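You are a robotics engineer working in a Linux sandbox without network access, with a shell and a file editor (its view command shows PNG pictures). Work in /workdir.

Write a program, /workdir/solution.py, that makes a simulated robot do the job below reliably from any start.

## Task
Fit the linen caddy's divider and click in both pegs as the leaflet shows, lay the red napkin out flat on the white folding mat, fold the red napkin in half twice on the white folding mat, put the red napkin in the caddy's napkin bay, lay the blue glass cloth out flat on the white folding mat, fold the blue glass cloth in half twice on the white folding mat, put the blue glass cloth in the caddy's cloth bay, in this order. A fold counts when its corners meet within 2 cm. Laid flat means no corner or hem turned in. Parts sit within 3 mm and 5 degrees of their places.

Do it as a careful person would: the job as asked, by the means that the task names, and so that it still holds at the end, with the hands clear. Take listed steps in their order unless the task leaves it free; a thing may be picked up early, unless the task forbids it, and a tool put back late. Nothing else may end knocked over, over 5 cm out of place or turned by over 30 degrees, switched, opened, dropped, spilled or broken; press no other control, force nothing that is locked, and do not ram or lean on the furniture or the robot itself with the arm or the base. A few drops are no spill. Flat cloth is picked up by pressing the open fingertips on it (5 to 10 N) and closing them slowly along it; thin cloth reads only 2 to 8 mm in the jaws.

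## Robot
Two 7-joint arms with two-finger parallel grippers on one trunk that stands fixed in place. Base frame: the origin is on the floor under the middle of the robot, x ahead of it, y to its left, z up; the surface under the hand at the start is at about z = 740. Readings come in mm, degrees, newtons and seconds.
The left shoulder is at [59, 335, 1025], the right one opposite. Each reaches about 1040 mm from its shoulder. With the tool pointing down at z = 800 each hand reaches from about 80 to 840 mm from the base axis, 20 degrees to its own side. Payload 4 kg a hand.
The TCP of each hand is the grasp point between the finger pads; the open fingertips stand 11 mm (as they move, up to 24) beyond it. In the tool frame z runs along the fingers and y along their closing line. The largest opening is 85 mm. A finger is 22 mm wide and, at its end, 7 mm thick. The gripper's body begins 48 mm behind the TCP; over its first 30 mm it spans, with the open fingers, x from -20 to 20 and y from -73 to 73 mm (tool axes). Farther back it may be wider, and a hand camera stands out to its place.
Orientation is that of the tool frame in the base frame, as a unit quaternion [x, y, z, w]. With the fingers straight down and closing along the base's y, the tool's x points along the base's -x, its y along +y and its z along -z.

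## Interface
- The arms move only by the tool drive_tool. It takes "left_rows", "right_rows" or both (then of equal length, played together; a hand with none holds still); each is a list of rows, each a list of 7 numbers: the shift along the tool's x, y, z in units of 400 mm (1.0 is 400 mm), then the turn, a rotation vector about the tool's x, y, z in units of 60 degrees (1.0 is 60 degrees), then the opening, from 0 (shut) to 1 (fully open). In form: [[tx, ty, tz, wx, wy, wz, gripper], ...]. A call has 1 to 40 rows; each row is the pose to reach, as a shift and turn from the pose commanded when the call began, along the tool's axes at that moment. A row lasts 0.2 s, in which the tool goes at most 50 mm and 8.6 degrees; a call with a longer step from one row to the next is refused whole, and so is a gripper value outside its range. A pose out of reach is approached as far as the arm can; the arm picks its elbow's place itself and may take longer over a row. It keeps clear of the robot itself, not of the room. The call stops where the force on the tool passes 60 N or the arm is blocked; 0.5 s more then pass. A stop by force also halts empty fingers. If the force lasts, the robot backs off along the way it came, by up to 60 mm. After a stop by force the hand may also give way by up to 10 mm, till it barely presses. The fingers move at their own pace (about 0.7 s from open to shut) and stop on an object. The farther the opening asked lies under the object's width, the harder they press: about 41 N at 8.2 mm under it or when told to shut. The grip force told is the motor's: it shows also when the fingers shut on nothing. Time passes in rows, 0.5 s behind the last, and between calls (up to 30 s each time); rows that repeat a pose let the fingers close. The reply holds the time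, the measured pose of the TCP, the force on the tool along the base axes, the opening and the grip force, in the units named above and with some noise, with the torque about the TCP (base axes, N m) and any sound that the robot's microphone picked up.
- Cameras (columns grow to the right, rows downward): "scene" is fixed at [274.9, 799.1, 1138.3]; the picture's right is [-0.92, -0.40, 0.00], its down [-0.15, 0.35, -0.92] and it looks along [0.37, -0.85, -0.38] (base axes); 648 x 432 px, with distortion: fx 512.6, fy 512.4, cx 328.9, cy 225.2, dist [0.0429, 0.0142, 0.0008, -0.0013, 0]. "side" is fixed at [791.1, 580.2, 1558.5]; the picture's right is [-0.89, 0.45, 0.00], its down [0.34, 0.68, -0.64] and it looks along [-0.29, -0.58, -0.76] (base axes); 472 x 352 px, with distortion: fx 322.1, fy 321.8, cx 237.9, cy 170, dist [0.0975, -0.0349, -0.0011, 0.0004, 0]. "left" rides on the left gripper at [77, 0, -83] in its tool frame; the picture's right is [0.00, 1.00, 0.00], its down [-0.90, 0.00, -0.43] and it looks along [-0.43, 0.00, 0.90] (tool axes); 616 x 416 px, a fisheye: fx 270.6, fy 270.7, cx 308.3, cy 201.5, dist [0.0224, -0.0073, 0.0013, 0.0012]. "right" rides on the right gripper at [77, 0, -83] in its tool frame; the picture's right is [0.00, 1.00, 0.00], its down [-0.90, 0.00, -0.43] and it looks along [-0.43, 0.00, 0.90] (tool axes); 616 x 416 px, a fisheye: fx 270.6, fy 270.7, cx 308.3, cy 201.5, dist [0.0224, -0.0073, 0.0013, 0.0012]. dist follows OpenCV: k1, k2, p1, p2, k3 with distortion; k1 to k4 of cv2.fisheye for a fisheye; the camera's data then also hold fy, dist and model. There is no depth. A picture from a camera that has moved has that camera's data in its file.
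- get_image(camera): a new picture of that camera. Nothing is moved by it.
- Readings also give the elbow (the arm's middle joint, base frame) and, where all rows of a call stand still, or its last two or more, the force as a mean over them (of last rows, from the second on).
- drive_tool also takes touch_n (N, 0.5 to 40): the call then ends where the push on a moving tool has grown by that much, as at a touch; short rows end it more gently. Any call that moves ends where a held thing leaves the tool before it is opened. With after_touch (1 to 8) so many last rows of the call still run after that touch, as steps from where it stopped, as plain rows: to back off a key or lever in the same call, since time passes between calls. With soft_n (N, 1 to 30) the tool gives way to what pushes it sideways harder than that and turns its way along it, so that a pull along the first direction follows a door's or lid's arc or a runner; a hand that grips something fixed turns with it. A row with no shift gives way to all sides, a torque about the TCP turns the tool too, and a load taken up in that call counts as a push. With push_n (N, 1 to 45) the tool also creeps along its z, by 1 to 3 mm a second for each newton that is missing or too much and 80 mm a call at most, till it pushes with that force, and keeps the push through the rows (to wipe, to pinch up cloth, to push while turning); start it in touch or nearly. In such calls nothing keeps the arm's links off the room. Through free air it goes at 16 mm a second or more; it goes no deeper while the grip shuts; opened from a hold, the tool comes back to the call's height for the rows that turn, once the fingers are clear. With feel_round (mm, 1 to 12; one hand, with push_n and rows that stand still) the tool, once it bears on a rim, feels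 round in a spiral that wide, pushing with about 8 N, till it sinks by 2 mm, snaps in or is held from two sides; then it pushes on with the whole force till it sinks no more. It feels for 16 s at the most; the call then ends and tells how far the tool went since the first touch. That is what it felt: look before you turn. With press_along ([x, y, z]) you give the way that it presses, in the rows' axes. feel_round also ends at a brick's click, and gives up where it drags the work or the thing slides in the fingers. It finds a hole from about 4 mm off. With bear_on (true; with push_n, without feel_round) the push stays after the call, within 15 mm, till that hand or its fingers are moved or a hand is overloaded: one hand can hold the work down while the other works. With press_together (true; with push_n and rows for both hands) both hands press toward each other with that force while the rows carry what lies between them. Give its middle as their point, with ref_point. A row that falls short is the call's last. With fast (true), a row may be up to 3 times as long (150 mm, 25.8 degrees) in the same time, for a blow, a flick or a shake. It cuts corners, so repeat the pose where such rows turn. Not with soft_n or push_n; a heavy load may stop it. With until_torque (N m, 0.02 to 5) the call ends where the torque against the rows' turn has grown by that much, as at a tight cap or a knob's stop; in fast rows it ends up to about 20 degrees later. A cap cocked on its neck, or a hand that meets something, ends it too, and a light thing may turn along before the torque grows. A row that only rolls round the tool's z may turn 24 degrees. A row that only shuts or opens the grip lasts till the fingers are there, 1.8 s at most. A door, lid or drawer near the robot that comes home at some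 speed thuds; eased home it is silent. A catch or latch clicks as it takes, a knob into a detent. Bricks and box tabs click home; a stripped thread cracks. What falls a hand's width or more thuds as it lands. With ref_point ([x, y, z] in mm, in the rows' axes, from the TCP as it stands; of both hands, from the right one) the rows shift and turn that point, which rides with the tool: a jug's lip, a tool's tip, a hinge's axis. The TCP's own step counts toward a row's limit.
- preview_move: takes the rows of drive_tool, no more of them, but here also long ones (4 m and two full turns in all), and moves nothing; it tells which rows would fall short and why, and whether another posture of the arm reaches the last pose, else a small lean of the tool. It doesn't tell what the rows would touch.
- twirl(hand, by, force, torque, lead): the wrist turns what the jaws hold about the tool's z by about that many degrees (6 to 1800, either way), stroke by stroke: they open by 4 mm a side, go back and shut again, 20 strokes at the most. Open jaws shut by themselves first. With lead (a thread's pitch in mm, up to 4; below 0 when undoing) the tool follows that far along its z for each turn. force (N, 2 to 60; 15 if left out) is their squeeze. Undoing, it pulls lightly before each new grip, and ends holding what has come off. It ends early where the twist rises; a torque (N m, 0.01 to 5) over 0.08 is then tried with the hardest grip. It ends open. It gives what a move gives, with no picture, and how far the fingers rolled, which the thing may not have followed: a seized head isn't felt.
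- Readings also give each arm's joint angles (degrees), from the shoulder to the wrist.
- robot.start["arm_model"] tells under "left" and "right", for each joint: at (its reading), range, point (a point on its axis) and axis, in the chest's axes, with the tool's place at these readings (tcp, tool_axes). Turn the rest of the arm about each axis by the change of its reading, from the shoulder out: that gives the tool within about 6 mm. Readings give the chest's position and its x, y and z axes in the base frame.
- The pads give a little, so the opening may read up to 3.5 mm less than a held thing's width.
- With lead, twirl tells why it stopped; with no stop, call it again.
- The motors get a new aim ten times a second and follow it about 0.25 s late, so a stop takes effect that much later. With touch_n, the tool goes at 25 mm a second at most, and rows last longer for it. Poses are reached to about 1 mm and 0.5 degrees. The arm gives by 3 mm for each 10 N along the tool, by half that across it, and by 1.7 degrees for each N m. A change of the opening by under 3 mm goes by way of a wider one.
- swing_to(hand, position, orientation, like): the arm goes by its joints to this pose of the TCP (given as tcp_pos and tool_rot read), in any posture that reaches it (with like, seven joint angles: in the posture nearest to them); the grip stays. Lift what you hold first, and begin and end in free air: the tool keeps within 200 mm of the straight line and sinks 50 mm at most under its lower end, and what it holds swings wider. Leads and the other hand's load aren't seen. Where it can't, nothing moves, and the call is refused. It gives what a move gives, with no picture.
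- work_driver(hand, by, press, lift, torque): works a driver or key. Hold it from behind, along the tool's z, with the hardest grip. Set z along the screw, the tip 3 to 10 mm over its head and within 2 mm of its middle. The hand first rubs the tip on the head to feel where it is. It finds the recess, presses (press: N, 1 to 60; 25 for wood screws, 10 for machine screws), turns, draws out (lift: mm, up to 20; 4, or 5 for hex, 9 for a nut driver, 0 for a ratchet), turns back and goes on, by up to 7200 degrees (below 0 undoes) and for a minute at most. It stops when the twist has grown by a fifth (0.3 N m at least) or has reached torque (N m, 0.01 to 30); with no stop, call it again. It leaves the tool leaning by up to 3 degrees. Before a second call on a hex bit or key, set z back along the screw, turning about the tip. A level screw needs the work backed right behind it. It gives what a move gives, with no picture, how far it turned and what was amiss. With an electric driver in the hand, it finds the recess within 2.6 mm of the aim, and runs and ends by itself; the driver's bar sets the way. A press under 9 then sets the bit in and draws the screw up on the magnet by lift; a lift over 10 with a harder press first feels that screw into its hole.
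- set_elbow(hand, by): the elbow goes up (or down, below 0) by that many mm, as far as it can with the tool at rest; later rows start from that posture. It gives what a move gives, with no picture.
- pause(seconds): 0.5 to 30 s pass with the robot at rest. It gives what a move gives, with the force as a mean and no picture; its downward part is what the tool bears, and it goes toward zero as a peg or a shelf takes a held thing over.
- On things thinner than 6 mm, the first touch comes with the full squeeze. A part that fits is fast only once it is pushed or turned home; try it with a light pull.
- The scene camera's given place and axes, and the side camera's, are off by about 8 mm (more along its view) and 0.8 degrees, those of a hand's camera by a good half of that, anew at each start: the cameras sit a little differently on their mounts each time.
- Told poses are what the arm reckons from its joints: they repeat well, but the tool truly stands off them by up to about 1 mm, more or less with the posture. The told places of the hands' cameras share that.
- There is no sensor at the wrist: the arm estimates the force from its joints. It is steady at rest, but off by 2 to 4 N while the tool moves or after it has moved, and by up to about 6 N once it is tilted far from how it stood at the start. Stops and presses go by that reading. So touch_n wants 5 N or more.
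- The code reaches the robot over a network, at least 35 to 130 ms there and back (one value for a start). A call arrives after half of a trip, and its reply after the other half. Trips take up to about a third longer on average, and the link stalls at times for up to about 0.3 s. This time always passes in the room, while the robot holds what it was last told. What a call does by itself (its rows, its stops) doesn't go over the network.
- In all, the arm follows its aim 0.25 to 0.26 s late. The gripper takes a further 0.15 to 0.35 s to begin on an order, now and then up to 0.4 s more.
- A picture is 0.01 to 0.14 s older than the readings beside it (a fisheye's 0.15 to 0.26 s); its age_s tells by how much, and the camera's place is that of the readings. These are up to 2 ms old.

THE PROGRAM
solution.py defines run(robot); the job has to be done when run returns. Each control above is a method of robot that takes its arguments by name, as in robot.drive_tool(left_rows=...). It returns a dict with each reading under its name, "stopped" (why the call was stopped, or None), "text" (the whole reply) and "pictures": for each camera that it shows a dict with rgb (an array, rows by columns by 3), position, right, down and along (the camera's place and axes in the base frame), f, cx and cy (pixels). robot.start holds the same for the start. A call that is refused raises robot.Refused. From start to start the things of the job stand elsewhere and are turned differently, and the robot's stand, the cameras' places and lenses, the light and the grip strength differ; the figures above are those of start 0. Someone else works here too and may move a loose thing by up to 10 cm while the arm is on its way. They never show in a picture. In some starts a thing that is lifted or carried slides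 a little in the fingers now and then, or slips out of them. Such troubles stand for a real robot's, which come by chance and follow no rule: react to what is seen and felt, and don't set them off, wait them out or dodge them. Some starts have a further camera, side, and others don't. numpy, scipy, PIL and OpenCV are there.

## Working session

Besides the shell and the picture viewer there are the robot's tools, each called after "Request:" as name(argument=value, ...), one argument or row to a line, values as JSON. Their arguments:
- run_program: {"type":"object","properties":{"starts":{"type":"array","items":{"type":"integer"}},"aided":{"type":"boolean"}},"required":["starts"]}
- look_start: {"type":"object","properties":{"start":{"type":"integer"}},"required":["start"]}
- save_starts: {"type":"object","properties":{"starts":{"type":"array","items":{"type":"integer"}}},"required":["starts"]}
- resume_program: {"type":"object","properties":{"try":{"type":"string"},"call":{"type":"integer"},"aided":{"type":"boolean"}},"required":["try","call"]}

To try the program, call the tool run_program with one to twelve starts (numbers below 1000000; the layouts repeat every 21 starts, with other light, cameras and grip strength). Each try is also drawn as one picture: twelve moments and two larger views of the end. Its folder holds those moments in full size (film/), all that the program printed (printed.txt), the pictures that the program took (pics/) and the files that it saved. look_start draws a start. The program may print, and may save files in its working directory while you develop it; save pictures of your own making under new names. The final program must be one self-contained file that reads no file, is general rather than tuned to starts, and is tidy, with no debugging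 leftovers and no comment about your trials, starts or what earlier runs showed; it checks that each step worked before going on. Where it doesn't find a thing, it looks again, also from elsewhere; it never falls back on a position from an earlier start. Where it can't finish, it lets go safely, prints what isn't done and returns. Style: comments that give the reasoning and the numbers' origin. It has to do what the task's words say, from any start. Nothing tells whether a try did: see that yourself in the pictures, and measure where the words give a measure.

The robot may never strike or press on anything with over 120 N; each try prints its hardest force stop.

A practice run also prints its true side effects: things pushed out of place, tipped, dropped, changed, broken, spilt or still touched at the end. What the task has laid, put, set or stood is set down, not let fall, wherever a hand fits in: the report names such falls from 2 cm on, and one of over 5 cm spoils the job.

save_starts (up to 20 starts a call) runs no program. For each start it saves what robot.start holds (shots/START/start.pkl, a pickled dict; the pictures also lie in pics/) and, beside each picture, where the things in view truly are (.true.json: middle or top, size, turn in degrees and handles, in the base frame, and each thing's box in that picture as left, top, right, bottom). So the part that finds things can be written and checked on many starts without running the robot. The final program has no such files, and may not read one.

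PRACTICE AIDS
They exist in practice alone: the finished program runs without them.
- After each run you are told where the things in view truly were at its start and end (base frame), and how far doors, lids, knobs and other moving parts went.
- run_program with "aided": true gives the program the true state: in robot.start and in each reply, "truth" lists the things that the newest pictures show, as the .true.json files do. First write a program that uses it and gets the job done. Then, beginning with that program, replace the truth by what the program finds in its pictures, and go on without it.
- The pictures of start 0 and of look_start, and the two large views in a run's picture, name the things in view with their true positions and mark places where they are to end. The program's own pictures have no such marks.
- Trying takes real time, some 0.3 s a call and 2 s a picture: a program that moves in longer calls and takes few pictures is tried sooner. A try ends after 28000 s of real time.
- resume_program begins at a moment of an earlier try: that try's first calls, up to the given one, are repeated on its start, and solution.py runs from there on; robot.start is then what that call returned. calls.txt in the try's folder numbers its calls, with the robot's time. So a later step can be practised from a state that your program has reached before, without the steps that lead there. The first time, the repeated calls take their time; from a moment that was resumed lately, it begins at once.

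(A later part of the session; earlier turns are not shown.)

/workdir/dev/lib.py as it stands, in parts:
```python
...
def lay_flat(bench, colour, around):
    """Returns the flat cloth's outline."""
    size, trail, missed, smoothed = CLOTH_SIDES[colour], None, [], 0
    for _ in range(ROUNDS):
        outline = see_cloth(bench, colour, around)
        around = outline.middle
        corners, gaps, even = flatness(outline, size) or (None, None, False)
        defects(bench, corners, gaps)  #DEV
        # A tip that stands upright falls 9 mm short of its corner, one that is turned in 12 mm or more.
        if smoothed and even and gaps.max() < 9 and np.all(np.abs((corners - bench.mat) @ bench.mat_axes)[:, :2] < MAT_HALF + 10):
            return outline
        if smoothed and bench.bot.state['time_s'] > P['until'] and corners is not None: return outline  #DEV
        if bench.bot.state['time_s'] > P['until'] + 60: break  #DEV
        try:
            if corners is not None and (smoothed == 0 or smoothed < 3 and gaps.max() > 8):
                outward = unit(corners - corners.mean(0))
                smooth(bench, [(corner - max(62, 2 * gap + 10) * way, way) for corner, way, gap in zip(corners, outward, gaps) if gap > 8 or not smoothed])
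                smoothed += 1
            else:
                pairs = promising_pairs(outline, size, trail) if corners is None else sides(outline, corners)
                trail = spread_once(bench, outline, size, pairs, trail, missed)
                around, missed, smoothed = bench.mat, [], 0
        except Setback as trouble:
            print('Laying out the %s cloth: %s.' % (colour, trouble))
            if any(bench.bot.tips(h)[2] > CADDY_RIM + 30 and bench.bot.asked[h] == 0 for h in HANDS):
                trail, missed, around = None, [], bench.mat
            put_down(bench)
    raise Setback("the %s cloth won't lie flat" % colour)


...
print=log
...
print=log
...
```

```bash
cd /workdir; for r in 050 049; do for f in runs/${r}_*/log.txt; do echo "== $f"; awk '/ONCE/{p=1} p' $f | grep "pinched\|over pitch\|^ONCE\|^TWICE" | head -6 | cut -c1-230; done; done
```

```text
== runs/050_start1262/log.txt
ONCE t=217 sides [288, 131, 294, 142] l(ahead -9 in -13 z 12/3) r(ahead 3 in 12 z 4/7) top 18
  pinched [('l', 'W41', 'lean3', 2.0), ('r', 'W42', 'lean-27', 2.5)]  l:c3[1, -15, -10] l:c0[23, -6, 20] r:c3[-71, 16, -54]
  over pitch [-3, -3] lean [3, -28]  l:c0[19, -9, 18] l:c1[27, 5, -14] l:c2[21, 19, -12] r:c3[-14, 71, -6]
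TWICE t=257 sides [148, 144, 149, 138] SPREAD xy 155 3d 155 L2-4 [[-13, 6], [31, 0], [-88, -100]] z [5, 2, 12, 13] top 24
  pinched [('l', 'W42', 'lean0', 2.0)]  l:c2[-22, 13, -9] l:c0[-23, -12, 10] l:c1[-28, 24, -14]
== runs/050_start1284/log.txt
ONCE t=331 sides [159, 283, 169, 282] l(ahead -1 in 17 z 16/4) r(ahead 35 in 14 z 6/10) top 16
  pinched [('l', 'W41', 'lean0', 3.2), ('r', 'W42', 'lean-8', 1.9)]  l:c0[21, 1, 8] l:c3[-23, -33, 4] r:c3[-103, 29, -16]
  over pitch [-3, -3] lean [0, -8]  l:c1[5, 17, 3] l:c0[20, 1, 6] l:c2[1, 28, -8] r:c3[-23, 80, 37]
TWICE t=381 sides [160, 140, 156, 143] SPREAD xy 167 3d 169 L2-4 [[5, 13], [-5, 22], [-109, -109]] z [1, 12, 7, 32] top 32
  pinched [('l', 'W62', 'lean-7', 5.6)]  l:c2[-9, -13, -7] l:c1[-22, -5, -5] l:c0[-31, -11, -5]
== runs/050_start1310/log.txt
== runs/050_start1336/log.txt
ONCE t=329 sides [284, 148, 269, 161] l(ahead 31 in 14 z 8/1) r(ahead 6 in -8 z 5/1) top 17
  pinched [('l', 'W41', 'lean-4', 3.2), ('r', 'W42', 'lean-7', 3.6)]  l:c1[26, -1, 7] l:c2[27, 0, 7] r:c1[-121, 0, -17]
  over pitch [-3, -3] lean [-4, -9]  l:c3[7, 22, -11] l:c1[27, -1, 7] l:c2[27, 1, 5] l:c0[39, 2, -8] r:c3[-107, -20, -27]
TWICE t=376 sides [140, 157, 149, 163] SPREAD xy 36 3d 37 L2-4 [[-13, 34], [5, 14], [-6, 15]] z [1, 8, 14, 7] top 22
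  pinched [('l', 'W42', 'lean0', 3.6)]  l:c0[2, 1, 9] l:c2[-5, -1, 10] l:c3[-7, 9, -15] l:c1[-16, 8, 7]
== runs/050_start1364/log.txt
ONCE t=237 sides [140, 291, 127, 292] l(ahead -3 in 10 z 3/4) r(ahead -7 in -8 z 15/12) top 17
ONCE t=255 sides [140, 292, 127, 290] l(ahead 0 in 3 z 4/2) r(ahead -7 in -8 z 15/12) top 16
  pinched [('l', 'W41', 'lean0', 2.4), ('r', 'W42', 'lean-28', 2.1)]  l:c3[10, 0, 14] l:c2[19, 0, -3] r:c3[-98, 0, -43]
  over pitch [-13, -20] lean [8, -29]  l:c3[10, 0, 14] l:c2[19, 0, -2] l:c0[14, 25, -8] l:c1[29, 15, -9] r:c3[-86, 1, -41]
TWICE t=295 sides [153, 148, 142, 123] SPREAD xy 37 3d 42 L2-4 [[8, -12], [-27, -23], [-22, -9]] z [11, 15, 33, 24] top 33
TWICE t=311 sides [153, 144, 143, 147] SPREAD xy 30 3d 32 L2-4 [[9, -15], [22, -20], [10, -3]] z [10, 11, 21, 22] top 30
== runs/050_start1383/log.txt
== runs/050_start1389/log.txt
ONCE t=251 sides [286, 136, 298, 144] l(ahead -4 in -3 z 9/1) r(ahead 5 in 10 z 5/6) top 20
ONCE t=282 sides [264, 212, 285, 134] l(ahead 107 in 34 z 3/1) r(ahead 233 in 123 z -2/3) top 53
  pinched [('l', 'W41', 'lean3', 7.6), ('r', 'W42', 'lean-43', 0.0)]  l:c2[-107, 25, -3] r:c2[36, -27, 14]
  pinched [('r', 'W51', 'lean-43', 2.2)]  r:c2[18, -3, 6]
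== runs/050_start1415/log.txt
== runs/050_start1441/log.txt
ONCE t=220 sides [282, 140, 303, 148] l(ahead -3 in 6 z 6/1) r(ahead -12 in -7 z 17/13) top 17
  pinched [('l', 'W41', 'lean-4', 1.7), ('r', 'W42', 'lean-7', 7.6)]  l:c0[17, -7, 11] l:c3[7, -18, 12] r:c3[-106, 22, -9]
  over pitch [-3, -3] lean [-4, -8]  l:c0[18, -6, 11] l:c1[16, 20, -10] l:c2[21, 26, -11] r:c3[-50, 99, 22]
TWICE t=267 sides [146, 152, 150, 137] SPREAD xy 152 3d 155 L2-4 [[-6, -5], [-10, -3], [-123, -89]] z [1, 5, 29, 33] top 33
  pinched [('l', 'W56', 'lean3', 3.3)]  l:c1[0, -1, 2] l:c0[1, -1, 37] l:c2[-6, -39, -8]
== runs/050_start1469/log.txt
ONCE t=318 sides [144, 276, 142, 272] l(ahead 14 in -24 z 24/1) r(ahead -7 in -2 z 16/7) top 24
  pinched [('r', 'W41', 'lean0', 2.6), ('l', 'W42', 'lean-27', 1.9)]  r:c2[19, 1, -1] r:c1[9, 1, 22] l:c1[-101, -5, -29]
  over pitch [-3, -3] lean [0, -28]  r:c3[-4, 2, -10] r:c2[19, 0, -1] r:c1[9, 0, 22] r:c0[19, -20, 1] l:c3[-79, 0, -62]
TWICE t=372 sides [149, 145, 156, 137] SPREAD xy 46 3d 47 L2-4 [[24, 21], [45, 11], [25, 21]] z [1, 10, 8, 12] top 28
  pinched [('l', 'W42', 'lean0', 35.2)]  l:c1[14, 4, -11] l:c2[22, 14, -13] l:c0[19, 24, -14]
== runs/050_start1476/log.txt
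ONCE t=285 sides [144, 295, 139, 300] l(ahead -11 in 13 z 1/11) r(ahead -8 in 2 z 19/1) top 19
  pinched [('l', 'W41', 'lean-4', 2.3), ('r', 'W42', 'lean-15', 2.7)]  l:c0[30, -5, 4] l:c3[29, -20, -6] r:c0[-109, 3, -36]
  over pitch [-3, -3] lean [-4, -16]  l:c1[18, 9, -10] l:c0[27, -10, 7] l:c2[29, 25, -6] r:c1[-102, -5, -43]
TWICE t=334 sides [137, 147, 155, 148] SPREAD xy 201 3d 201 L2-4 [[-14, -10], [8, 2], [-134, -140]] z [10, 1, 19, 14] top 29
  pinched [('l', 'W62', 'lean-4', 8.4)]  l:c1[3, 1, 3] l:c2[-13, 0, 7] l:c0[-23, 19, 17]
== runs/050_start1504/log.txt
ONCE t=212 sides [127, 301, 128, 310] l(ahead 15 in 7 z 11/1) r(ahead -11 in 9 z 20/2) top 20
  pinched [('l', 'W41', 'lean-3', 2.8), ('r', 'W42', 'lean-19', 1.9)]  l:c1[12, -1, 21] l:c0[34, -1, 5] r:c1[-85, 1, -18]
  over pitch [-3, -3] lean [-4, -20]  l:c1[13, 8, 20] l:c0[33, 0, 5] l:c3[20, 26, -10] l:c2[37, 22, -7] r:c1[-90, -6, -16]
TWICE t=260 sides [137, 149, 152, 157] SPREAD xy 29 3d 29 L2-4 [[-5, 16], [17, -3], [-4, 12]] z [1, 1, 2, 14] top 29
  pinched [('l', 'W56', 'lean-20', 2.8)]  l:c1[-4, 0, -5] l:c3[13, 11, -10] l:c2[16, 9, 17] l:c0[16, -4, 40]
== runs/049_start1010/log.txt
ONCE t=307 sides [133, 290, 137, 296] ERR [((0, 3), [13, 15, 8]), ((1, 2), [-11, -20, 9])] z [2, 1, 10, 10] top 18
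ONCE t=327 sides [145, 318, 138, 281] ERR [((0, 3), [24, -13, 5]), ((1, 2), [-27, -37, 0])] z [1, 1, 1, 6] top 25
  pinched [('r', 'W40', 'lean0', 2.0)]  r:c1[-7, 0, -1] r:c2[-39, 3, -14]
  TRUTH pinched t=339 [[-141, -179, 1], [-144, 80, 14], [-175, 74, 1], [-117, -192, 6]] open 0.48 top 28 d [260, 34, 273, 27, 256, 274]
  TRUTH over pitch [15] lean [-3] t=343 [[-141, -179, 1], [-101, -158, 16], [-118, -138, 12], [-117, -192, 7]] open 0.27 top 41 d [47, 26, 54, 27, 48, 38]
TWICE t=350 sides [168, 166, 139, 136] SPREAD xy 54 3d 54 [[-20, -14], [14, 15], [2, 27], [4, -27]] z [1, 10, 11, 7] top 40
== runs/049_start1032/log.txt
ONCE t=223 sides [138, 312, 138, 308] ERR [((0, 1), [43, 15, 15]), ((3, 2), [-4, -9, -5])] z [1, 16, 4, 9] top 21
ONCE t=242 sides [138, 311, 137, 308] ERR [((0, 1), [22, 1, 18]), ((3, 2), [-5, -7, -4])] z [1, 19, 4, 8] top 20
  pinched [('r', 'W40', 'lean0', 2.1)]  r:c3[-16, -12, 17] r:c2[-27, -13, 28]
  TRUTH pinched t=254 [[-112, -175, 1], [-93, -168, 19], [-92, 112, 39], [-80, 111, 28]] open 0.48 top 39 d [27, 281, 16, 290, 291, 280]
  TRUTH over pitch [15] lean [-4] t=258 [[-112, -175, 1], [-94, -168, 19], [-94, -131, 46], [-87, -132, 37]] open 0.27 top 46 d [26, 45, 11, 61, 65, 40]
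TWICE t=265 sides [142, 165, 143, 136] SPREAD xy 29 3d 36 [[-9, -8], [3, -6], [-4, -2], [9, 16]] z [1, 9, 22, 22] top 33
== runs/049_start1058/log.txt
== runs/049_start1084/log.txt
ONCE t=218 sides [137, 303, 142, 310] ERR [((0, 1), [12, -11, 4]), ((3, 2), [-7, 10, -2])] z [1, 5, 1, 3] top 15
ONCE t=236 sides [135, 304, 138, 311] ERR [((0, 1), [9, -12, 3]), ((3, 2), [-4, 1, -2])] z [1, 4, 1, 3] top 16
  pinched [('l', 'W42', 'lean0', 2.7)]  l:c1[-31, 35, 5]
  TRUTH pinched t=254 [[-135, -128, 1], [-107, -150, 15], [-136, 147, 1], [-134, 142, 3]] open 0.48 top 43 d [38, 299, 5, 271, 276, 294]
  TRUTH over pitch [15] lean [-4] t=258 [[-130, 127, 19], [-82, 79, 30], [-136, 147, 1], [-134, 142, 3]] open 0.26 top 58 d [68, 91, 5, 22, 27, 86]
TWICE t=266 sides [143, 143, 163, 150] SPREAD xy 24 3d 31 [[3, 2], [14, 5], [-9, -1], [-8, -5]] z [15, 21, 1, 3] top 37
== runs/049_start1112/log.txt
ONCE t=205 sides [138, 292, 143, 291] ERR [((0, 1), [5, 12, 1]), ((3, 2), [3, -6, 13])] z [1, 2, 14, 1] top 20
ONCE t=224 sides [144, 291, 139, 292] ERR [((0, 1), [-3, 7, 0]), ((3, 2), [-4, 1, 4])] z [1, 1, 5, 1] top 21
  pinched [('r', 'W42', 'lean0', 1.9)]  r:c1[-46, 31, -12]
  TRUTH pinched t=236 [[-140, -147, 1], [-128, -143, 2], [-148, 133, 5], [-144, 132, 1]] open 0.46 top 24 d [12, 277, 5, 280, 281, 276]
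  TRUTH over pitch [15] lean [0] t=240 [[-185, -57, 1], [-111, 53, 8], [-148, 135, 5], [-144, 132, 1]] open 0.34 top 30 d [133, 90, 6, 194, 196, 85]
TWICE t=247 sides [222, 179, 239, 144] SPREAD xy 197 3d 197 [[-40, -125], [38, -9], [-2, 68], [2, 65]] z [0, 23, 5, 1] top 28
== runs/049_start1131/log.txt
ONCE t=219 sides [277, 150, 279, 153] ERR [((0, 3), [10, -19, 0]), ((1, 2), [-19, 4, -10])] z [1, 13, 3, 1] top 16
ONCE t=236 sides [279, 144, 282, 154] ERR [((0, 3), [13, -8, 0]), ((1, 2), [-11, -5, -10])] z [1, 13, 3, 1] top 16
  pinched [('l', 'W42', 'lean0', 7.7)]  l:c3[-40, 43, -6]
  TRUTH pinched t=254 [[-158, -121, 39], [-156, 134, 13], [-167, 129, 3], [-135, -139, 1]] open 0.48 top 39 d [257, 15, 270, 47, 253, 275]
  TRUTH over pitch [15] lean [-4] t=258 [[-153, 122, 9], [-157, 134, 11], [-167, 129, 3], [-142, 57, 41]] open 0.27 top 43 d [12, 13, 85, 73, 16, 83]
TWICE t=266 sides [157, 145, 160, 149] SPREAD xy 25 3d 26 [[-7, -3], [7, 11], [-3, 6], [2, -14]] z [9, 11, 3, 15] top 23
== runs/049_start1137/log.txt
ONCE t=240 sides [142, 287, 146, 295] ERR [((0, 3), [-11, -11, -14]), ((1, 2), [-33, 12, 0])] z [19, 5, 5, 5] top 23
ONCE t=261 sides [142, 288, 142, 299] ERR [((0, 3), [0, 1, -1]), ((1, 2), [-8, 3, 3])] z [5, 3, 6, 4] top 16
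  pinched [('l', 'W40', 'lean0', 2.3)]  l:c3[-31, 15, 13]
  TRUTH pinched t=280 [[-135, -110, 32], [-132, 152, 3], [-140, 155, 6], [-125, -114, 24]] open 0.47 top 34 d [264, 9, 271, 13, 267, 267]
  TRUTH over pitch [15] lean [-4] t=284 [[-132, 122, 36], [-132, 152, 3], [-140, 155, 6], [-120, 103, 32]] open 0.27 top 37 d [44, 9, 61, 22, 45, 58]
TWICE t=293 sides [148, 142, 157, 150] SPREAD xy 23 3d 29 [[4, 7], [3, 4], [-6, 5], [0, -16]] z [11, 2, 4, 23] top 37
== runs/049_start1163/log.txt
ONCE t=348 sides [139, 304, 137, 310] ERR [((0, 1), [14, 14, -8]), ((3, 2), [-11, -3, 1])] z [10, 2, 10, 9] top 20
ONCE t=380 sides [139, 307, 137, 310] ERR [((0, 1), [-1, 14, -4]), ((3, 2), [-8, -4, 3])] z [8, 4, 10, 7] top 18
  pinched [('r', 'W40', 'lean-8', 7.7)]  r:c1[-30, -6, 0]
  TRUTH pinched t=394 [[-139, -140, 14], [-115, -133, 22], [151, -147, 10], [159, -143, 7]] open 0.48 top 34 d [26, 267, 9, 299, 291, 275]
  TRUTH over pitch [14] lean [19] t=398 [[-63, -195, -1], [117, -126, 8], [152, -147, 10], [160, -143, 7]] open 0.37 top 36 d [193, 40, 9, 230, 221, 46]
TWICE t=408 sides [284, 168, 235, 139] SPREAD xy 230 3d 230 [[-162, -43], [46, 26], [54, 6], [62, 10]] z [-1, 18, 10, 7] top 29
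== runs/049_start1189/log.txt
ONCE t=215 sides [140, 290, 133, 289] ERR [((0, 1), [-2, 15, 2]), ((3, 2), [5, 1, 1])] z [1, 3, 2, 1] top 19
ONCE t=231 sides [290, 134, 291, 146] ERR [((0, 1), [-1, 10, 1]), ((3, 2), [-2, -1, 0])] z [1, 2, 1, 1] top 17
  pinched [('l', 'W40', 'lean0', 2.4)]  l:c1[-35, 18, -3]
  TRUTH pinched t=248 [[-148, -124, 6], [-131, -146, 4], [-149, 120, 1], [-145, 121, 1]] open 0.46 top 29 d [27, 267, 4, 246, 245, 268]
  TRUTH over pitch [15] lean [-4] t=252 [[-150, 71, 15], [-128, 60, 13], [-149, 120, 1], [-145, 121, 1]] open 0.27 top 36 d [24, 64, 4, 52, 50, 64]
TWICE t=261 sides [147, 151, 148, 153] SPREAD xy 33 3d 37 [[-4, -19], [6, -9], [-3, 13], [1, 14]] z [17, 26, 1, 1] top 35
== runs/049_start1217/log.txt
ONCE t=257 sides [299, 126, 310, 108] ERR [((0, 1), [1, 11, -14]), ((3, 2), [-21, 13, 3])] z [20, 6, 5, 2] top 27
ONCE t=287 sides [301, 124, 307, 136] ERR [((0, 1), [6, -20, -1]), ((3, 2), [-21, 14, -1])] z [4, 3, 2, 3] top 21
  pinched [('r', 'W42', 'lean0', 3.3)]  r:c3[32, -15, -1]
  TRUTH pinched t=300 [[161, 161, 4], [167, 141, 3], [-133, 121, 1], [-107, 106, 14]] open 0.46 top 37 d [20, 301, 32, 274, 297, 277]
  TRUTH over pitch [-15] lean [0] t=305 [[163, 161, 4], [168, 141, 3], [88, 123, 39], [123, 137, 20]] open 0.26 top 39 d [20, 89, 42, 49, 91, 48]
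TWICE t=312 sides [147, 144, 154, 142] SPREAD xy 25 3d 27 [[6, 10], [10, -11], [-6, 8], [-11, -7]] z [3, 2, 12, 15] top 36
== runs/049_start1224/log.txt
ONCE t=253 sides [291, 202, 272, 141] ERR [((0, 3), [-3, 97, 4]), ((1, 2), [35, -7, 3])] z [20, 1, 4, 24] top 30
ONCE t=280 sides [290, 206, 271, 152] ERR [((0, 3), [0, 97, 2]), ((1, 2), [26, -11, 1])] z [24, 2, 3, 26] top 35
  pinched [('l', 'W42', 'lean0', 2.4)]  l:c3[-33, -19, 13]
  TRUTH pinched t=297 [[-118, 52, 28], [137, 162, 1], [164, 151, 3], [-71, 124, 31]] open 0.45 top 34 d [279, 29, 239, 86, 300, 214]
  TRUTH over pitch [-10] lean [4] t=302 [[104, -41, 1], [140, 161, 1], [164, 152, 3], [136, 138, 6]] open 0.28 top 46 d [206, 25, 31, 182, 203, 23]
TWICE t=310 sides [164, 217, 152, 230] SPREAD xy 207 3d 207 [[-32, -146], [4, 58], [28, 48], [-1, 42]] z [1, 1, 3, 4] top 41
== runs/049_start1252/log.txt
ONCE t=372 sides [139, 289, 124, 306] ERR [((0, 1), [-13, 15, 17]), ((3, 2), [-4, 14, 8])] z [0, 17, 10, 2] top 19
ONCE t=399 sides [140, 288, 125, 306] ERR [((0, 1), [-7, 6, 7]), ((3, 2), [-6, 16, 1])] z [0, 7, 2, 1] top 18
  pinched [('l', 'W42', 'lean0', 8.8)]  l:c2[40, 18, 14]
  TRUTH pinched t=416 [[174, -104, 0], [167, -98, 7], [-99, -82, 27], [-110, -91, 26]] open 0.44 top 30 d [11, 268, 14, 286, 276, 278]
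  TRUTH over pitch [-15] lean [0] t=421 [[174, -104, 0], [168, -98, 8], [121, -78, 14], [116, -93, 11]] open 0.25 top 30 d [11, 51, 16, 60, 60, 52]
TWICE t=430 sides [143, 165, 146, 138] SPREAD xy 29 3d 34 [[3, -11], [-3, -6], [5, 18], [-5, -1]] z [0, 6, 18, 14] top 43
```

```bash
cd /workdir; cat runs/068*/log.txt | cut -c1-220; cat dev/e56.py; ls runs/068*; python3 - <<'E'
import json,glob
t=json.load(open(glob.glob('/workdir/shots/0/pics/*scene.true.json')[0]))
print(type(t)); 
for x in (t if isinstance(t,list) else t.get('things',[])):
    if 'napkin' in x['name']: print(x)
E
```

```text
variant 1 (1, 2)
   elbow right 23 dt 1.4 [25, 50, 21, 81, -20, 58, -89]
   start    top [5, -10, 3] bottom [0, -12, 1] | finger s -7 z 2.2 open 40.0
   pushed   top [13, -12, 7] bottom [4, -11, 1] | finger s 3 z 0.1 open 40.3
   arc      top [18, -11, 21] bottom [20, -10, 7] | finger s 17 z 6.4 open 40.0
   arc      top [22, -5, 35] bottom [21, -10, 18] | finger s 21 z 19.4 open 40.0
   down     top [41, 20, 21] bottom [1, -10, 1] | finger s 31 z 4.7 open 40.0
   shut     top [31, 16, 24] bottom [1, -10, 1] | finger s 30 z 6.3 open 1.9
   left     top [3, 0, 24] bottom [1, -10, 1] | finger s -8 z 24.5 open 30.1
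variant 2 (0, 3)
   start    top [10, -43, 2] bottom [-1, -10, 5] | finger s -6 z 2.7 open 40.0
   pushed   top [17, -44, 2] bottom [4, -10, 6] | finger s 3 z -0.3 open 40.3
   arc      top [26, -48, 6] bottom [16, -10, 16] | finger s 16 z 9.9 open 40.0
   arc      top [44, -52, 1] bottom [26, -11, 23] | finger s 21 z 19.4 open 40.0
def scoop_pose(edge, inward, facing, s, z, pitch, opening):
    axes = turn(np.cross(UP, inward), pitch) @ tool(bearing(inward) + 90 * facing)
    across = axes[:, 1] * np.sign(axes[:, 1] @ inward)
    return at(edge + s * inward, MAT_TOP + z) + opening / 2 * across - finger_reach(opening) * axes[:, 2], axes, opening
def run(robot):
    bench = restored(robot, '050_start1504'); bench.colour = 'blue'; x, y = bench.mat_axes.T[:2]; bot = bench.bot; h = 'right'
    bench.alone(h)
    V = {1: (7, [(3, 7), (5, 13), (9, 18), (14, 21)], [(19, 15, -4), (24, 6, -4)]),
         2: (7, [(3, 7), (5, 13), (9, 18), (14, 21)], [(15, 21, -12), (16, 19, -20), (20, 13, -24), (25, 7, -24), (27, 5, -14), (28, 5, -6)]),
         3: (10, [(5, 5), (10, 11), (15, 17), (20, 24)], [(21, 24, -12), (22, 22, -20), (26, 15, -24), (31, 8, -24), (33, 5, -14), (33, 5, -6)])}
    for ks, inward, v in (((1, 2), -x, 1), ((0, 3), x, 2), ((1, 2), -x, 2), ((0, 3), x, 3), ((1, 2), -x, 3)):
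        bot.picture('scene'); C = own(bench)[list(ks)]; edge = at(C[(C @ inward).argmin()], MAT_TOP); edge += y * ((C @ y).max() + 10 - edge @ y)
        facing = 1 if np.cross(inward, -y)[2] > 0 else -1; W = 40
        pose = lambda s, z, pitch=-5, opening=W: scoop_pose(edge, inward, facing, s, z, pitch, opening)
        def rel(tag):
            d = own(bench)[list(ks)] - edge; ax = bot.axes(h); t = bot.tips(h) - bot.opening(h) / 2 * ax[:, 1] * np.sign(ax[:, 1] @ inward) - edge
            print('   %-8s top %s bottom %s | finger s %.0f z %.1f open %.1f' % (tag, *[[int(round(q @ a)) for a in (inward, y, UP)] for q in d], t @ inward, t[2], bot.opening(h)))
        print('variant', v, ks); a, arc, down = V[v]
        bot.travel({h: pose(-7, 30)}, level=830, rest=1); bot.raise_elbows([h]); bot.go({h: [pose(-7, 4)]}, step=20, rest=1); rel('start')
        bot.drive({h: [pose(s, 4 + 0.3 * (k % 2)) for k, s in enumerate(np.r_[-7, -7, -7, -7, np.linspace(-7, a, 6)[1:], a])]}, push_n=5); rel('pushed')
        for part in (arc[:2], arc[2:]): bot.drive({h: [pose(a + s, z) for s, z in part]}); rel('arc')
        bot.drive({h: [pose(a + s, z, p) for s, z, p in down]}); rel('down'); snap(bench, 'down', (h,))
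        s, z, p = down[-1]
        bot.drive({h: [pose(a + s, z + 0.3 * (k % 2), p, o) for k, o in enumerate((30, 20, 10, 0, 0, 0))]}); rel('shut')
        bot.go({h: [pose(a + s, 25, p, 0), pose(22, 5, p, 0)]}, step=12); bot.drive({h: [pose(s, z, p, 30) for s, z in ((20, 5), (10, 5), (-5, 5), (-8, 5), (-8, 25))]}); rel('left')
calls.txt
film
film.png
log.txt
pics
printed.txt
snap01_down_right.png
solution.py
<class 'dict'>
{'name': 'red napkin', 'centre': [448.0, -328.0, 759.0], 'corners': [[380.0, -400.0, 758.0], [487.0, -404.0, 741.0], [522.0, -301.0, 759.0], [391.0, -232.0, 744.0]], 'top_z': 813.0, 'own_corners': [[470.0, -340.0, 741.0], [373.0, -248.0, 741.0], [367.0, -292.0, 741.0], [442.0, -376.0, 741.0]], 'lies_open': 0.25, 'box': [427, 182, 503, 233]}
{'name': "caddy's napkin bay", 'top': [439.0, 253.0, 744.0], 'size': [184.0, 184.0], 'yaw': 90.0}
```

```bash
cd /workdir; for f in runs/062_*/log.txt; do echo "$f $(head -12 $f | grep -o '^\(red\|blue\) V') $(grep -c MOVE $f) $(grep 'CHECKPOINT flat' $f | cut -c1-30) $(grep -h 'Laying\|SETBACK\|put_down' $f | cut -c1-110 | sed 's/Laying out the//' | tr '\n' ';')"; done; for f in runs/050_*/log.txt; do echo "$f $(grep -c MOVE $f) $(grep -h 'Laying\|SETBACK\|put_down' $f | cut -c1-110 | sed 's/Laying out the//' | tr '\n' ';')"; done
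```

```text
runs/062_start1514/log.txt red V 7 CHECKPOINT flat t 321.4 real 9  red cloth: the arms would not reach.;
runs/062_start1536/log.txt blue V 4 CHECKPOINT flat t 191.2 real 4 
runs/062_start1562/log.txt red V 7   red cloth: the arms would not reach.; red cloth: the arms would not reach.; red cloth: it slid from the fingers.;SETBACK the red cloth won't lie flat;
runs/062_start1588/log.txt blue V 5 CHECKPOINT flat t 240.9 real 6 
runs/062_start1616/log.txt red V 6 CHECKPOINT flat t 290.3 real 8  red cloth: it slid from the fingers.;
runs/062_start1635/log.txt blue V 4 CHECKPOINT flat t 194.3 real 4 
runs/062_start1641/log.txt red V 7 CHECKPOINT flat t 300.1 real 8  red cloth: it slid from the fingers.;
runs/062_start1667/log.txt blue V 5 CHECKPOINT flat t 249.2 real 6 
runs/062_start1693/log.txt red V 4 CHECKPOINT flat t 200.5 real 4 
runs/062_start1721/log.txt blue V 8   blue cloth: the arms would not reach.; blue cloth: the fingers missed the cloth.;SETBACK the blue cloth won't lie flat;
runs/062_start1728/log.txt red V 4 CHECKPOINT flat t 189.2 real 4 
runs/062_start1756/log.txt blue V 5 CHECKPOINT flat t 247.9 real 6 
runs/050_start1262/log.txt 6 
runs/050_start1284/log.txt 8 
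runs/050_start1310/log.txt 8  red cloth: the arms would not reach.;SETBACK the red cloth won't lie flat;
runs/050_start1336/log.txt 9 
runs/050_start1364/log.txt 6 
runs/050_start1383/log.txt 7  blue cloth: the fingers missed the cloth.;SETBACK the blue cloth won't lie flat;
runs/050_start1389/log.txt 6 SETBACK it slid from the fingers;
runs/050_start1415/log.txt 9  blue cloth: stopped in row 3 (left hand): the force on the tool passed its limit at 66 N (the r; blue cloth: stopped in row 3 (left hand): the force on the tool passed its limit at 66 N (the r; blue cloth: stopped in row 3 (left hand): the force on the tool passed its limit at 68 N (the r;SETBACK the blue cloth won't lie flat;
runs/050_start1441/log.txt 6 
runs/050_start1469/log.txt 7 
runs/050_start1476/log.txt 6 
runs/050_start1504/log.txt 6 
```

```bash
cd /workdir; grep -v "^   q\|elbow\|^mount\|^empty\|DEFECTS" runs/062_start1562/log.txt | cut -c1-210 | head -60
```

```text
mat [496.6 -84.7 742.   -0.    0.   90. ] 0.71
sockets 0.54 [437.9 313.9 780. ] [637.5 313.5 780. ] 2
red V 2 hold 62 brush 25 unshear 1
LOOK 1 red area 0.25 box [162.  186.4] whole True
  TRUTH  t=43 [[-26, -305, -1], [-123, -213, -1], [-129, -257, -1], [-54, -341, -1]] open 0.25 top 71 d [133, 44, 112, 45, 113, 145]
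 MOVE drag [0.8] [('c3', 43, 33, 'z-1')]
  pinched [('r', 'W42', 'lean0', 3.6)]  r:c0[11, -32, -16] r:c3[-37, -7, -15]
LOOK 2 red area 0.34 box [293.2 146.8] whole True
  TRUTH  t=72 [[1, -112, 0], [-32, 49, 6], [23, 54, 9], [-46, -139, 1]] open 0.35 top 33 d [165, 56, 206, 55, 168, 189]
 MOVE pair 0.53 cost 43 [0.95, 0.5] [('c2', -1, 2, 'z9'), ('c1', 50, 59, 'z6')]
  pinched [('l', 'W32', 'lean-3', 1.5), ('r', 'W51', 'lean-4', 2.5)]  l:c2[5, 0, 9] r:c1[-56, -5, -9]
 103:0.0 112:0.5 122:-0.6 132:-0.2 142:-0.4 152:-0.6 162:0.0 171:0.1 181:-0.1 191:2.5 198:4.4  TRUTH hanging span 191 t=103 [[40, -68, 66], [31, -52, 338], [0, 104, 331], [-32, 66, 95]] open 0.13 top 349 d [272
  lay: held 16 [83.2 83.2] beyond False cost 18 flip True
  TRUTH down  l:c2[5, -1, 8] r:c1[28, -5, -1] t=110 [[-81, -110, 15], [114, -148, 4], [124, 74, 17], [-98, 42, 21]] open 0.6 top 35 d [199, 223, 225, 154, 276, 286]
LOOK 3 red area 0.64 box [277.9 219.9] whole True
  TRUTH  t=119 [[-80, -112, 15], [135, -151, 2], [131, 69, 1], [-97, 41, 22]] open 0.62 top 32 d [219, 221, 231, 155, 279, 303]
 MOVE pair 0.52 cost 23 [0.95, 0.25] [('c2', 0, -11, 'z1'), ('c3', 2, 1, 'z22')]
  pinched [('l', 'W32', 'lean0', 2.1), ('r', 'W52', 'lean0', 2.9)]  l:c2[-11, 1, 8] r:c3[4, 1, 20]
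 218:0.0 229:0.0 238:2.1 246:4.2  TRUTH hanging span 239 t=146 [[-9, -170, 102], [9, 96, 50], [0, 115, 337], [0, -130, 343]] open 0.07 top 345 d [272, 287, 246, 244, 370, 370]
  lay: held 21 [30.1 30.1] beyond False cost 15 flip True
  TRUTH down  l:c2[-11, 0, 8] r:c3[2, 1, 21] t=154 [[-99, -219, 16], [-146, 52, 1], [135, 59, 20], [136, -177, 26]] open 0.88 top 26 d [276, 282, 237, 239, 364, 365]
LOOK 4 red area 0.94 box [292.1 290.1] whole False
  TRUTH  t=163 [[-99, -219, 16], [-146, 52, 1], [143, 68, 24], [157, -184, 0]] open 0.93 top 25 d [276, 291, 254, 259, 376, 385]
LOOK 5 red area 0.94 box [292.3 290.2] whole True
  TRUTH  t=166 [[-99, -219, 16], [-146, 52, 1], [143, 68, 24], [157, -184, 0]] open 0.93 top 25 d [276, 291, 254, 259, 376, 385]
  flat? gaps [ 3.4  6.7 13.4  6.5] waves 19 short 24 area 0.94
  smoothed -24 [('l', 'lean0', 'z-1.4', 71.6, [2.0, -1.0, 8.0]), ('r', 'lean0', 'z-1.6', 71.6, [-3.0, 1.0, 10.0])] 
  smoothed -21 [('l', 'lean0', 'z-0.9', 69.9, [-5.0, -3.0, 9.0]), ('r', 'lean-3', 'z-0.9', 71.6, [-1.0, 1.0, 10.0])] 
  (left the tool, going on)
LOOK 6 red area 0.98 box [306.6 294.7] whole True
  TRUTH  t=196 [[-113, -236, 10], [-148, 53, 1], [145, 95, 8], [166, -194, -1]] open 0.97 top 11 d [292, 297, 290, 283, 421, 400]
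  flat? gaps [0.6 5.7 9.2 2.2] waves 13 short 8 area 0.98
  smoothed -12 [('r', 'lean0', 'z-1.0', 71.6, [-5.0, -1.0, 10.0])] 
LOOK 7 red area 0.99 box [307.3 295.8] whole True
  TRUTH  t=210 [[-112, -236, 11], [-148, 53, 1], [147, 93, 7], [166, -194, -1]] open 0.98 top 12 d [292, 298, 288, 282, 420, 400]
  flat? gaps [0.7 5.2 8.4 3.2] waves 14 short 9 area 0.99
  smoothed -12 [('r', 'lean0', 'z-1.2', 71.6, [-4.0, 1.0, 9.0])] 
LOOK 8 red area 0.99 box [305.8 297.2] whole True
  TRUTH  t=226 [[-111, -237, 11], [-148, 53, 1], [148, 92, 6], [167, -194, -1]] open 0.98 top 14 d [293, 299, 287, 282, 420, 401]
  flat? gaps [0.6 4.7 8.  3.4] waves 14 short 9 area 0.99
 MOVE pair 0.90 cost 35 [0.95, 0.95] [('c2', 0, 0, 'z6'), ('c1', -3, 0, 'z1')]
  pinched [('l', 'W32', 'lean0', 0.0), ('r', 'W32', 'lean0', 2.1)]  l:c2[-1, 0, -3] r:c1[2, 1, 0]
  pinched [('l', 'W41', 'lean0', 1.5)]  l:c2[0, 0, 12]
 279:0.0 288:1.4  (left the tool, going on)
  (left the tool, going on)
 297:-2.5 307:-0.9 316:-1.2 327:-1.2 337:-1.1 347:-1.2 357:-1.3 367:-0.7 376:-0.6 386:-1.5 397:-1.0 406:0.0 415:-0.2  TRUTH hanging span 414 t=266 [[-49, 93, 16], [69, 156, 78], [0, 216, 337], [-31, 242, 54]] o
  lay: held 12 [135.7 135.7] beyond False cost 16 flip True
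  TRUTH down  l:c2[1, 0, 14] r:c0[157, -332, -131] t=272 [[-51, 85, 2], [-149, 39, 8], [94, 137, 23], [-72, 188, 47]] open 0.29 top 47 d [108, 263, 176, 114, 156, 172]
LOOK 9 red area 0.30 box [279.9 153.4] whole False
  TRUTH  t=280 [[-51, 85, 2], [-149, 39, 8], [107, 139, 7], [-73, 188, 47]] open 0.29 top 47 d [108, 275, 191, 114, 167, 171]
LOOK 10 red area 0.29 box [279.2 141.7] whole True
  TRUTH  t=284 [[-51, 85, 2], [-149, 39, 8], [107, 139, 7], [-73, 188, 47]] open 0.29 top 47 d [108, 275, 191, 114, 167, 171]
 MOVE pair 0.48 cost 32 [0.95, 0.47] [('c2', -2, 0, 'z7'), ('c1', 1, 0, 'z8')]
  PREVIEW left hand would fall short: row 12 (row 12: joint 7 at its end (1 is at the shoulder); short by 1.0 mm and 4.0 degrees; another posture of the arm reaches the last pose)
Laying out the red cloth: the arms would not reach.
LOOK 11 red area 0.29 box [279.7 142.3] whole True
  TRUTH  t=300 [[-51, 85, 2], [-149, 39, 8], [107, 139, 7], [-73, 188, 47]] open 0.29 top 47 d [108, 275, 191, 114, 167, 171]
 MOVE pair 0.27 cost 32 [0.95, 0.95] [('c2', -2, 0, 'z7'), ('c1', 1, -2, 'z8')]
  PREVIEW left hand would fall short: row 11, 12 (row 11: joint 7 at its end (1 is at the shoulder); short by 2.0 mm and 7.0 degrees; another posture of the arm reaches the last pose)
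Laying out the red cloth: the arms would not reach.
```

```bash
cd /workdir; for s in 062_start1721 050_start1383; do echo "=== $s"; grep -v "^   q\|elbow\|^mount\|^empty\|DEFECTS\|^LOOK\|smoothed" runs/$s/log.txt | sed 's/ open .*//; s/ [0-9]*:-\?[0-9]*\.[0-9]//g' | cut -c1-170 | head -52; done
```

```text
=== 062_start1721
mat [ 498.  -134.1  742.    -0.     0.    90. ] 0.69
sockets 0.56 [438.2 264.5 780. ] [637.7 264.2 780. ] 2
blue V 0 hold 62 brush 0 unshear 0
  TRUTH  t=42 [[22, -426, 1], [62, -489, -1], [144, -479, -1], [78, -405, -1]]
 MOVE drag [0.76] [('c3', 57, -47, 'z-1')]
  pinched [('r', 'W43', 'lean0', 3.0)]  r:c3[-48, 16, -13]
  TRUTH  t=71 [[59, 62, 22], [59, 47, 1], [135, -64, 1], [101, -153, 3]]
 MOVE pair 0.53 cost 10 [0.87, 0.76] [('c0', 0, 5, 'z22'), ('c3', 81, -38, 'z3')]
  pinched [('l', 'W35', 'lean0', 0.0), ('r', 'W43', 'lean0', 3.0)]  l:c1[5, -18, -11] l:c0[4, -28, -9] r:c3[39, -46, -12]
  pinched [('l', 'W44', 'lean0', 2.3)]  l:c0[2, 0, 0] l:c1[3, -26, -9]
  TRUTH hanging span 275 t=99 [[0, 137, 328], [4, 147, 277], [44, -117, 203], [26, -81, 297]]
  lay: held 23 [35.4  4.6] beyond True cost 12 flip False
  TRUTH down  l:c0[3, 0, 0] r:c3[16, -61, -24] t=107 [[119, 141, 10], [61, 148, 1], [34, -111, 1], [81, -77, 7]]
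  TRUTH  t=116 [[132, 142, 1], [61, 149, 1], [35, -111, 1], [79, -72, 9]]
 MOVE pair 0.69 cost 9 [0.8, 0.95] [('c1', 1, 7, 'z1'), ('c3', 90, 7, 'z9')]
  pinched [('l', 'W42', 'lean0', 2.7), ('r', 'W32', 'lean0', 2.3)]  l:c1[-8, 1, -1] r:c3[-8, -66, -7]
  TRUTH hanging span 269 t=136 [[7, 161, 273], [-4, 142, 321], [-9, -91, 161], [1, -102, 253]]
  lay: held 20 [25.2 14.8] beyond True cost 12 flip True
  TRUTH down  l:c1[-7, 1, 0] r:c3[-28, -65, -27] t=144 [[59, 169, 12], [111, 147, 8], [-43, -81, 1], [50, -100, 5]]
  TRUTH  t=154 [[64, 164, 12], [121, 141, 15], [-43, -81, 1], [49, -93, 2]]
 MOVE pair 0.63 cost 57 [0.8, 0.95] [('c1', 30, -12, 'z15'), ('c2', -2, -2, 'z1')]
  pinched [('l', 'W42', 'lean0', 2.7), ('r', 'W32', 'lean0', 1.9)]  l:c1[-12, 0, 9] r:c2[-2, 0, 0]
  TRUTH hanging span 349 t=183 [[-10, 209, 252], [-14, 76, 198], [0, -176, 325], [8, -26, 148]]
  lay: held 18 [104.3  64.3] beyond False cost 4 flip True
  TRUTH down  l:c0[-71, 26, -13] r:c2[0, 0, 0] t=189 [[18, 167, 10], [-37, 43, 1], [90, -213, 9], [-75, -64, 1]]
  TRUTH  t=198 [[48, 166, 11], [-34, 38, 1], [103, -207, 25], [-75, -64, 1]]
 MOVE pair 0.73 cost 8 [0.87, 0.95] [('c3', 6, 1, 'z1'), ('c2', 11, -8, 'z25')]
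  PREVIEW right hand would fall short: row 12 (row 12: joint 7 at its end (1 is at the shoulder); short by 2.0 mm and 13.0 degrees; another posture of the arm reaches the
Laying out the blue cloth: the arms would not reach.
  TRUTH  t=219 [[48, 166, 11], [-34, 38, 1], [103, -207, 25], [-75, -64, 1]]
 MOVE pair 0.39 cost 65 [0.8, 0.86] [('c0', 3, -1, 'z11'), ('c3', 7, 0, 'z1')]
  pinched [('l', 'W42', 'lean0', 0.0), ('r', 'W35', 'lean-3', 2.3)]  l:c0[1, -15, -11] r:c3[-3, 0, -1]
  pinched [('l', 'W51', 'lean0', 0.0)]  l:c0[0, -14, -6]
  pinched [('l', 'W60', 'lean0', 0.0)]  l:c0[-1, -10, 4]
Laying out the blue cloth: the fingers missed the cloth.
  TRUTH  t=267 [[46, 175, 12], [-34, 38, 1], [109, -199, 24], [-71, -70, 1]]
 MOVE pair 0.42 cost 18 [0.65, 0.65] [('c0', 34, -76, 'z12'), ('c3', 13, 22, 'z1')]
  pinched [('l', 'W46', 'lean0', 3.0), ('r', 'W46', 'lean-4', 2.3)]  l:c0[-77, -5, -1] r:c3[-29, 1, -2]
  TRUTH hanging span 270 t=289 [[-41, 137, 275], [-42, -1, 277], [46, -82, 145], [-1, -109, 341]]
  lay: held 23 [30.4  9.6] beyond True cost 12 flip False
  TRUTH down  l:c0[-34, 45, -12] r:c3[-31, 0, -1] t=298 [[59, 132, 9], [61, 0, 11], [-75, -83, 9], [140, -108, 7]]
  TRUTH  t=307 [[58, 127, 9], [64, -2, 11], [-75, -83, 9], [138, -106, 7]]
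 MOVE pair 0.77 cost 21 [0.95, 0.95] [('c0', 72, -50, 'z9'), ('c2', -1, -2, 'z9')]
  pinched [('l', 'W32', 'lean0', 2.3), ('r', 'W32', 'lean-3', 1.5)]  l:c0[-54, 49, -6] r:c2[-8, 0, 3]
  TRUTH hanging span 352 t=331 [[-55, 153, 270], [-25, 34, 319], [0, -187, 323], [74, -2, 251]]
  lay: held 13 [102.7  62.7] beyond False cost 4 flip True
  TRUTH down  l:c0[-19, 66, -32] r:c2[-8, 0, 4] t=337 [[23, 99, 3], [3, 54, 1], [84, -223, 11], [-4, -28, 11]]
  TRUTH  t=346 [[36, 63, 3], [4, 45, 1], [102, -224, 3], [-5, -32, 12]]
SETBACK the blue cloth won't lie flat
=== 050_start1383
mat [495.6 -34.2 742.    0.1   0.   90. ] 0.68
sockets 0.57 [434.8 363.4 780. ] [633.9 363.1 780. ] 2
blue {'first': (18, 40, 2.2), 'fsmooth': True, 'stow': 'diag', 'stowW': 56}
  TRUTH  t=40 [[25, -426, 1], [65, -489, -1], [147, -479, -1], [81, -405, -1]]
 MOVE drag [0.77] [('c1', 7, 9, 'z-1')]
  pinched [('r', 'W43', 'lean0', 3.2)]  r:c1[-6, 4, -8]
  TRUTH  t=69 [[59, -200, -1], [92, -226, -1], [73, 36, 1], [22, 20, 1]]
 MOVE pair 0.54 cost 14 [0.95, 0.28] [('c2', 30, 10, 'z1'), ('c0', 31, 15, 'z-1')]
  pinched [('l', 'W32', 'lean0', 2.1), ('r', 'W52', 'lean0', 4.0)]  l:c2[7, 3, -14] r:c0[9, -5, -8] r:c1[-26, -6, -14]
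  TRUTH hanging span 297 t=92 [[-5, -139, 321], [-14, -148, 270], [18, 149, 274], [-27, 3, 224]]
  lay: held 22 [55.7 15.7] beyond True cost 12 flip True
  TRUTH down  l:c2[-30, 40, -27] r:c0[6, -7, -10] t=100 [[118, -141, 3], [74, -156, 22], [63, 132, 1], [18, -4, 29]]
  TRUTH  t=113 [[114, -143, 4], [72, -152, 21], [64, 133, 1], [15, -1, 27]]
 MOVE pair 0.44 cost 13 [0.95, 0.66] [('c2', 59, -31, 'z1'), ('c3', 0, -7, 'z27')]
  pinched [('l', 'W32', 'lean0', 2.9), ('r', 'W46', 'lean0', 2.5)]  l:c2[-31, 31, -15] r:c3[7, 0, 25]
  TRUTH hanging span 157 t=132 [[-23, -115, 71], [26, 65, 57], [8, 79, 272], [-1, -99, 345]]
  lay: held 24 [ 81.5 121.5] beyond False cost 13 flip True
  TRUTH down  l:c2[-33, 23, -10] r:c3[7, 1, 26] t=139 [[-124, -128, 21], [-120, 49, 20], [88, 68, 5], [126, -105, 31]]
  TRUTH  t=151 [[-124, -128, 21], [-120, 49, 20], [87, 74, 6], [146, -111, 1]]
 MOVE pair 0.70 cost 35 [0.81, 0.95] [('c2', 8, -8, 'z6'), ('c0', 0, -4, 'z21')]
  pinched [('l', 'W41', 'lean0', 2.9), ('r', 'W32', 'lean-7', 1.5)]  l:c2[0, 1, 0] r:c0[-4, 0, 16]
  TRUTH hanging span 380 t=182 [[0, -201, 337], [-24, -15, 184], [1, 192, 325], [7, 25, 163]]
  lay: held 21 [137.4  97.4] beyond False cost 5 flip True
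  TRUTH down  l:c2[1, 0, 0] r:c0[-4, 0, 16] t=189 [[90, -251, 23], [-63, -68, 25], [89, 132, 9], [-63, -34, 27]]
  TRUTH  t=196 [[107, -250, 11], [-62, -67, 26], [89, 134, 17], [-63, -34, 27]]
 MOVE pair 0.85 cost 11 [0.75, 0.95] [('c1', 1, 2, 'z26'), ('c0', 0, 0, 'z11')]
  pinched [('l', 'W43', 'lean0', 2.9), ('r', 'W32', 'lean0', 1.5)]  l:c1[7, -1, 24] l:c3[-32, 16, 22] r:c0[1, 0, 3]
  TRUTH hanging span 246 t=216 [[0, -130, 329], [0, 131, 349], [9, 192, 98], [-17, 164, 327]]
  lay: held 21 [ 3.8 36.2] beyond True cost 17 flip True
  TRUTH down  l:c1[8, -1, 25] l:c3[-29, 19, 18] r:c0[3, 0, 6] t=225 [[141, -121, 15], [153, 128, 31], [-87, 173, 4], [112, 139, 31]]
  TRUTH  t=236 [[157, -118, 15], [173, 142, 2], [-87, 173, 4], [149, 172, 1]]
  TRUTH  t=239 [[157, -118, 15], [173, 142, 2], [-87, 173, 4], [149, 172, 1]]
 MOVE pair 0.48 cost 43 [0.21, 0.95] [('c3', 0, 9, 'z1'), ('c0', 1, -3, 'z15')]
  pinched [('l', 'W52', 'lean-16', 2.1), ('r', 'W32', 'lean0', 0.0)]  l:c3[9, -2, 17] r:c0[11, 14, -2]
  pinched [('r', 'W41', 'lean0', 0.0)]  r:c0[27, 21, 6]
  pinched [('r', 'W50', 'lean0', 0.0)]  r:c0[28, 28, 6]
Laying out the blue cloth: the fingers missed the cloth.
  TRUTH  t=282 [[174, -98, 13], [178, 151, 0], [-72, 177, 14], [167, 190, -1]]
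 MOVE pair 0.63 cost 63 [0.15, 0.95] [('c3', 16, 18, 'z-1'), ('c2', 28, -6, 'z14')]
  pinched [('l', 'W52', 'lean0', 34.0), ('r', 'W32', 'lean4', 0.0)]  l:c3[15, -11, -3] l:c1[37, 20, -2] r:c2[-13, 18, -23]
  pinched [('r', 'W41', 'lean4', 38.4)]  r:c2[-13, -6, -22]
  TRUTH hanging span 403 t=362 [[174, -97, 12], [177, 151, 1], [-78, 176, -1], [164, 189, -1]]
  lay: held 32 [172.1 132.1] beyond False cost 15 flip True
  TRUTH down  l:c1[-47, 72, 25] r:c0[179, -57, -17] t=369 [[174, -97, 12], [177, 151, 1], [-78, 176, -1], [164, 189, -1]]
  TRUTH  t=381 [[174, -97, 12], [177, 152, 1], [-78, 176, -1], [164, 189, -1]]
  TRUTH  t=384 [[174, -97, 12], [177, 152, 1], [-78, 176, -1], [164, 189, -1]]
SETBACK the blue cloth won't lie flat
CHECKPOINT end t 384.1 real 758 cpu 24
```

```bash
cd /workdir; COLS=1 python3 dev/sheet.py 250 7 '062*1721/look*.jpg' '050*1383/look*.jpg' '050*1415/look*.jpg' '050*1310/look*.jpg' ; cat dev/sheet.py
```

```text
import sys,glob,cv2,numpy as np,os
fs=[f for a in sys.argv[3:] for f in sorted(glob.glob('/workdir/runs/'+a),key=os.path.getmtime)]
H=int(sys.argv[1]); n=int(sys.argv[2]); ims=[]
for f in fs:
    im=cv2.imread(f); 
    if 'snap' in f and 'scene' in f: im=im[100:400,130:530]
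    im=cv2.resize(im,(int(im.shape[1]*H/im.shape[0]),H)); cv2.putText(im,os.path.basename(f)[:-4],(3,H-5),0,0.5,(0,255,255),1); ims.append(im)
rows=[np.hstack(ims[k:k+n]) for k in range(0,len(ims),n)]; W=max(r.shape[1] for r in rows)
cv2.imwrite('/workdir/view/a.png',np.vstack([np.pad(r,((0,0),(0,W-r.shape[1]),(0,0))) for r in rows]))
```

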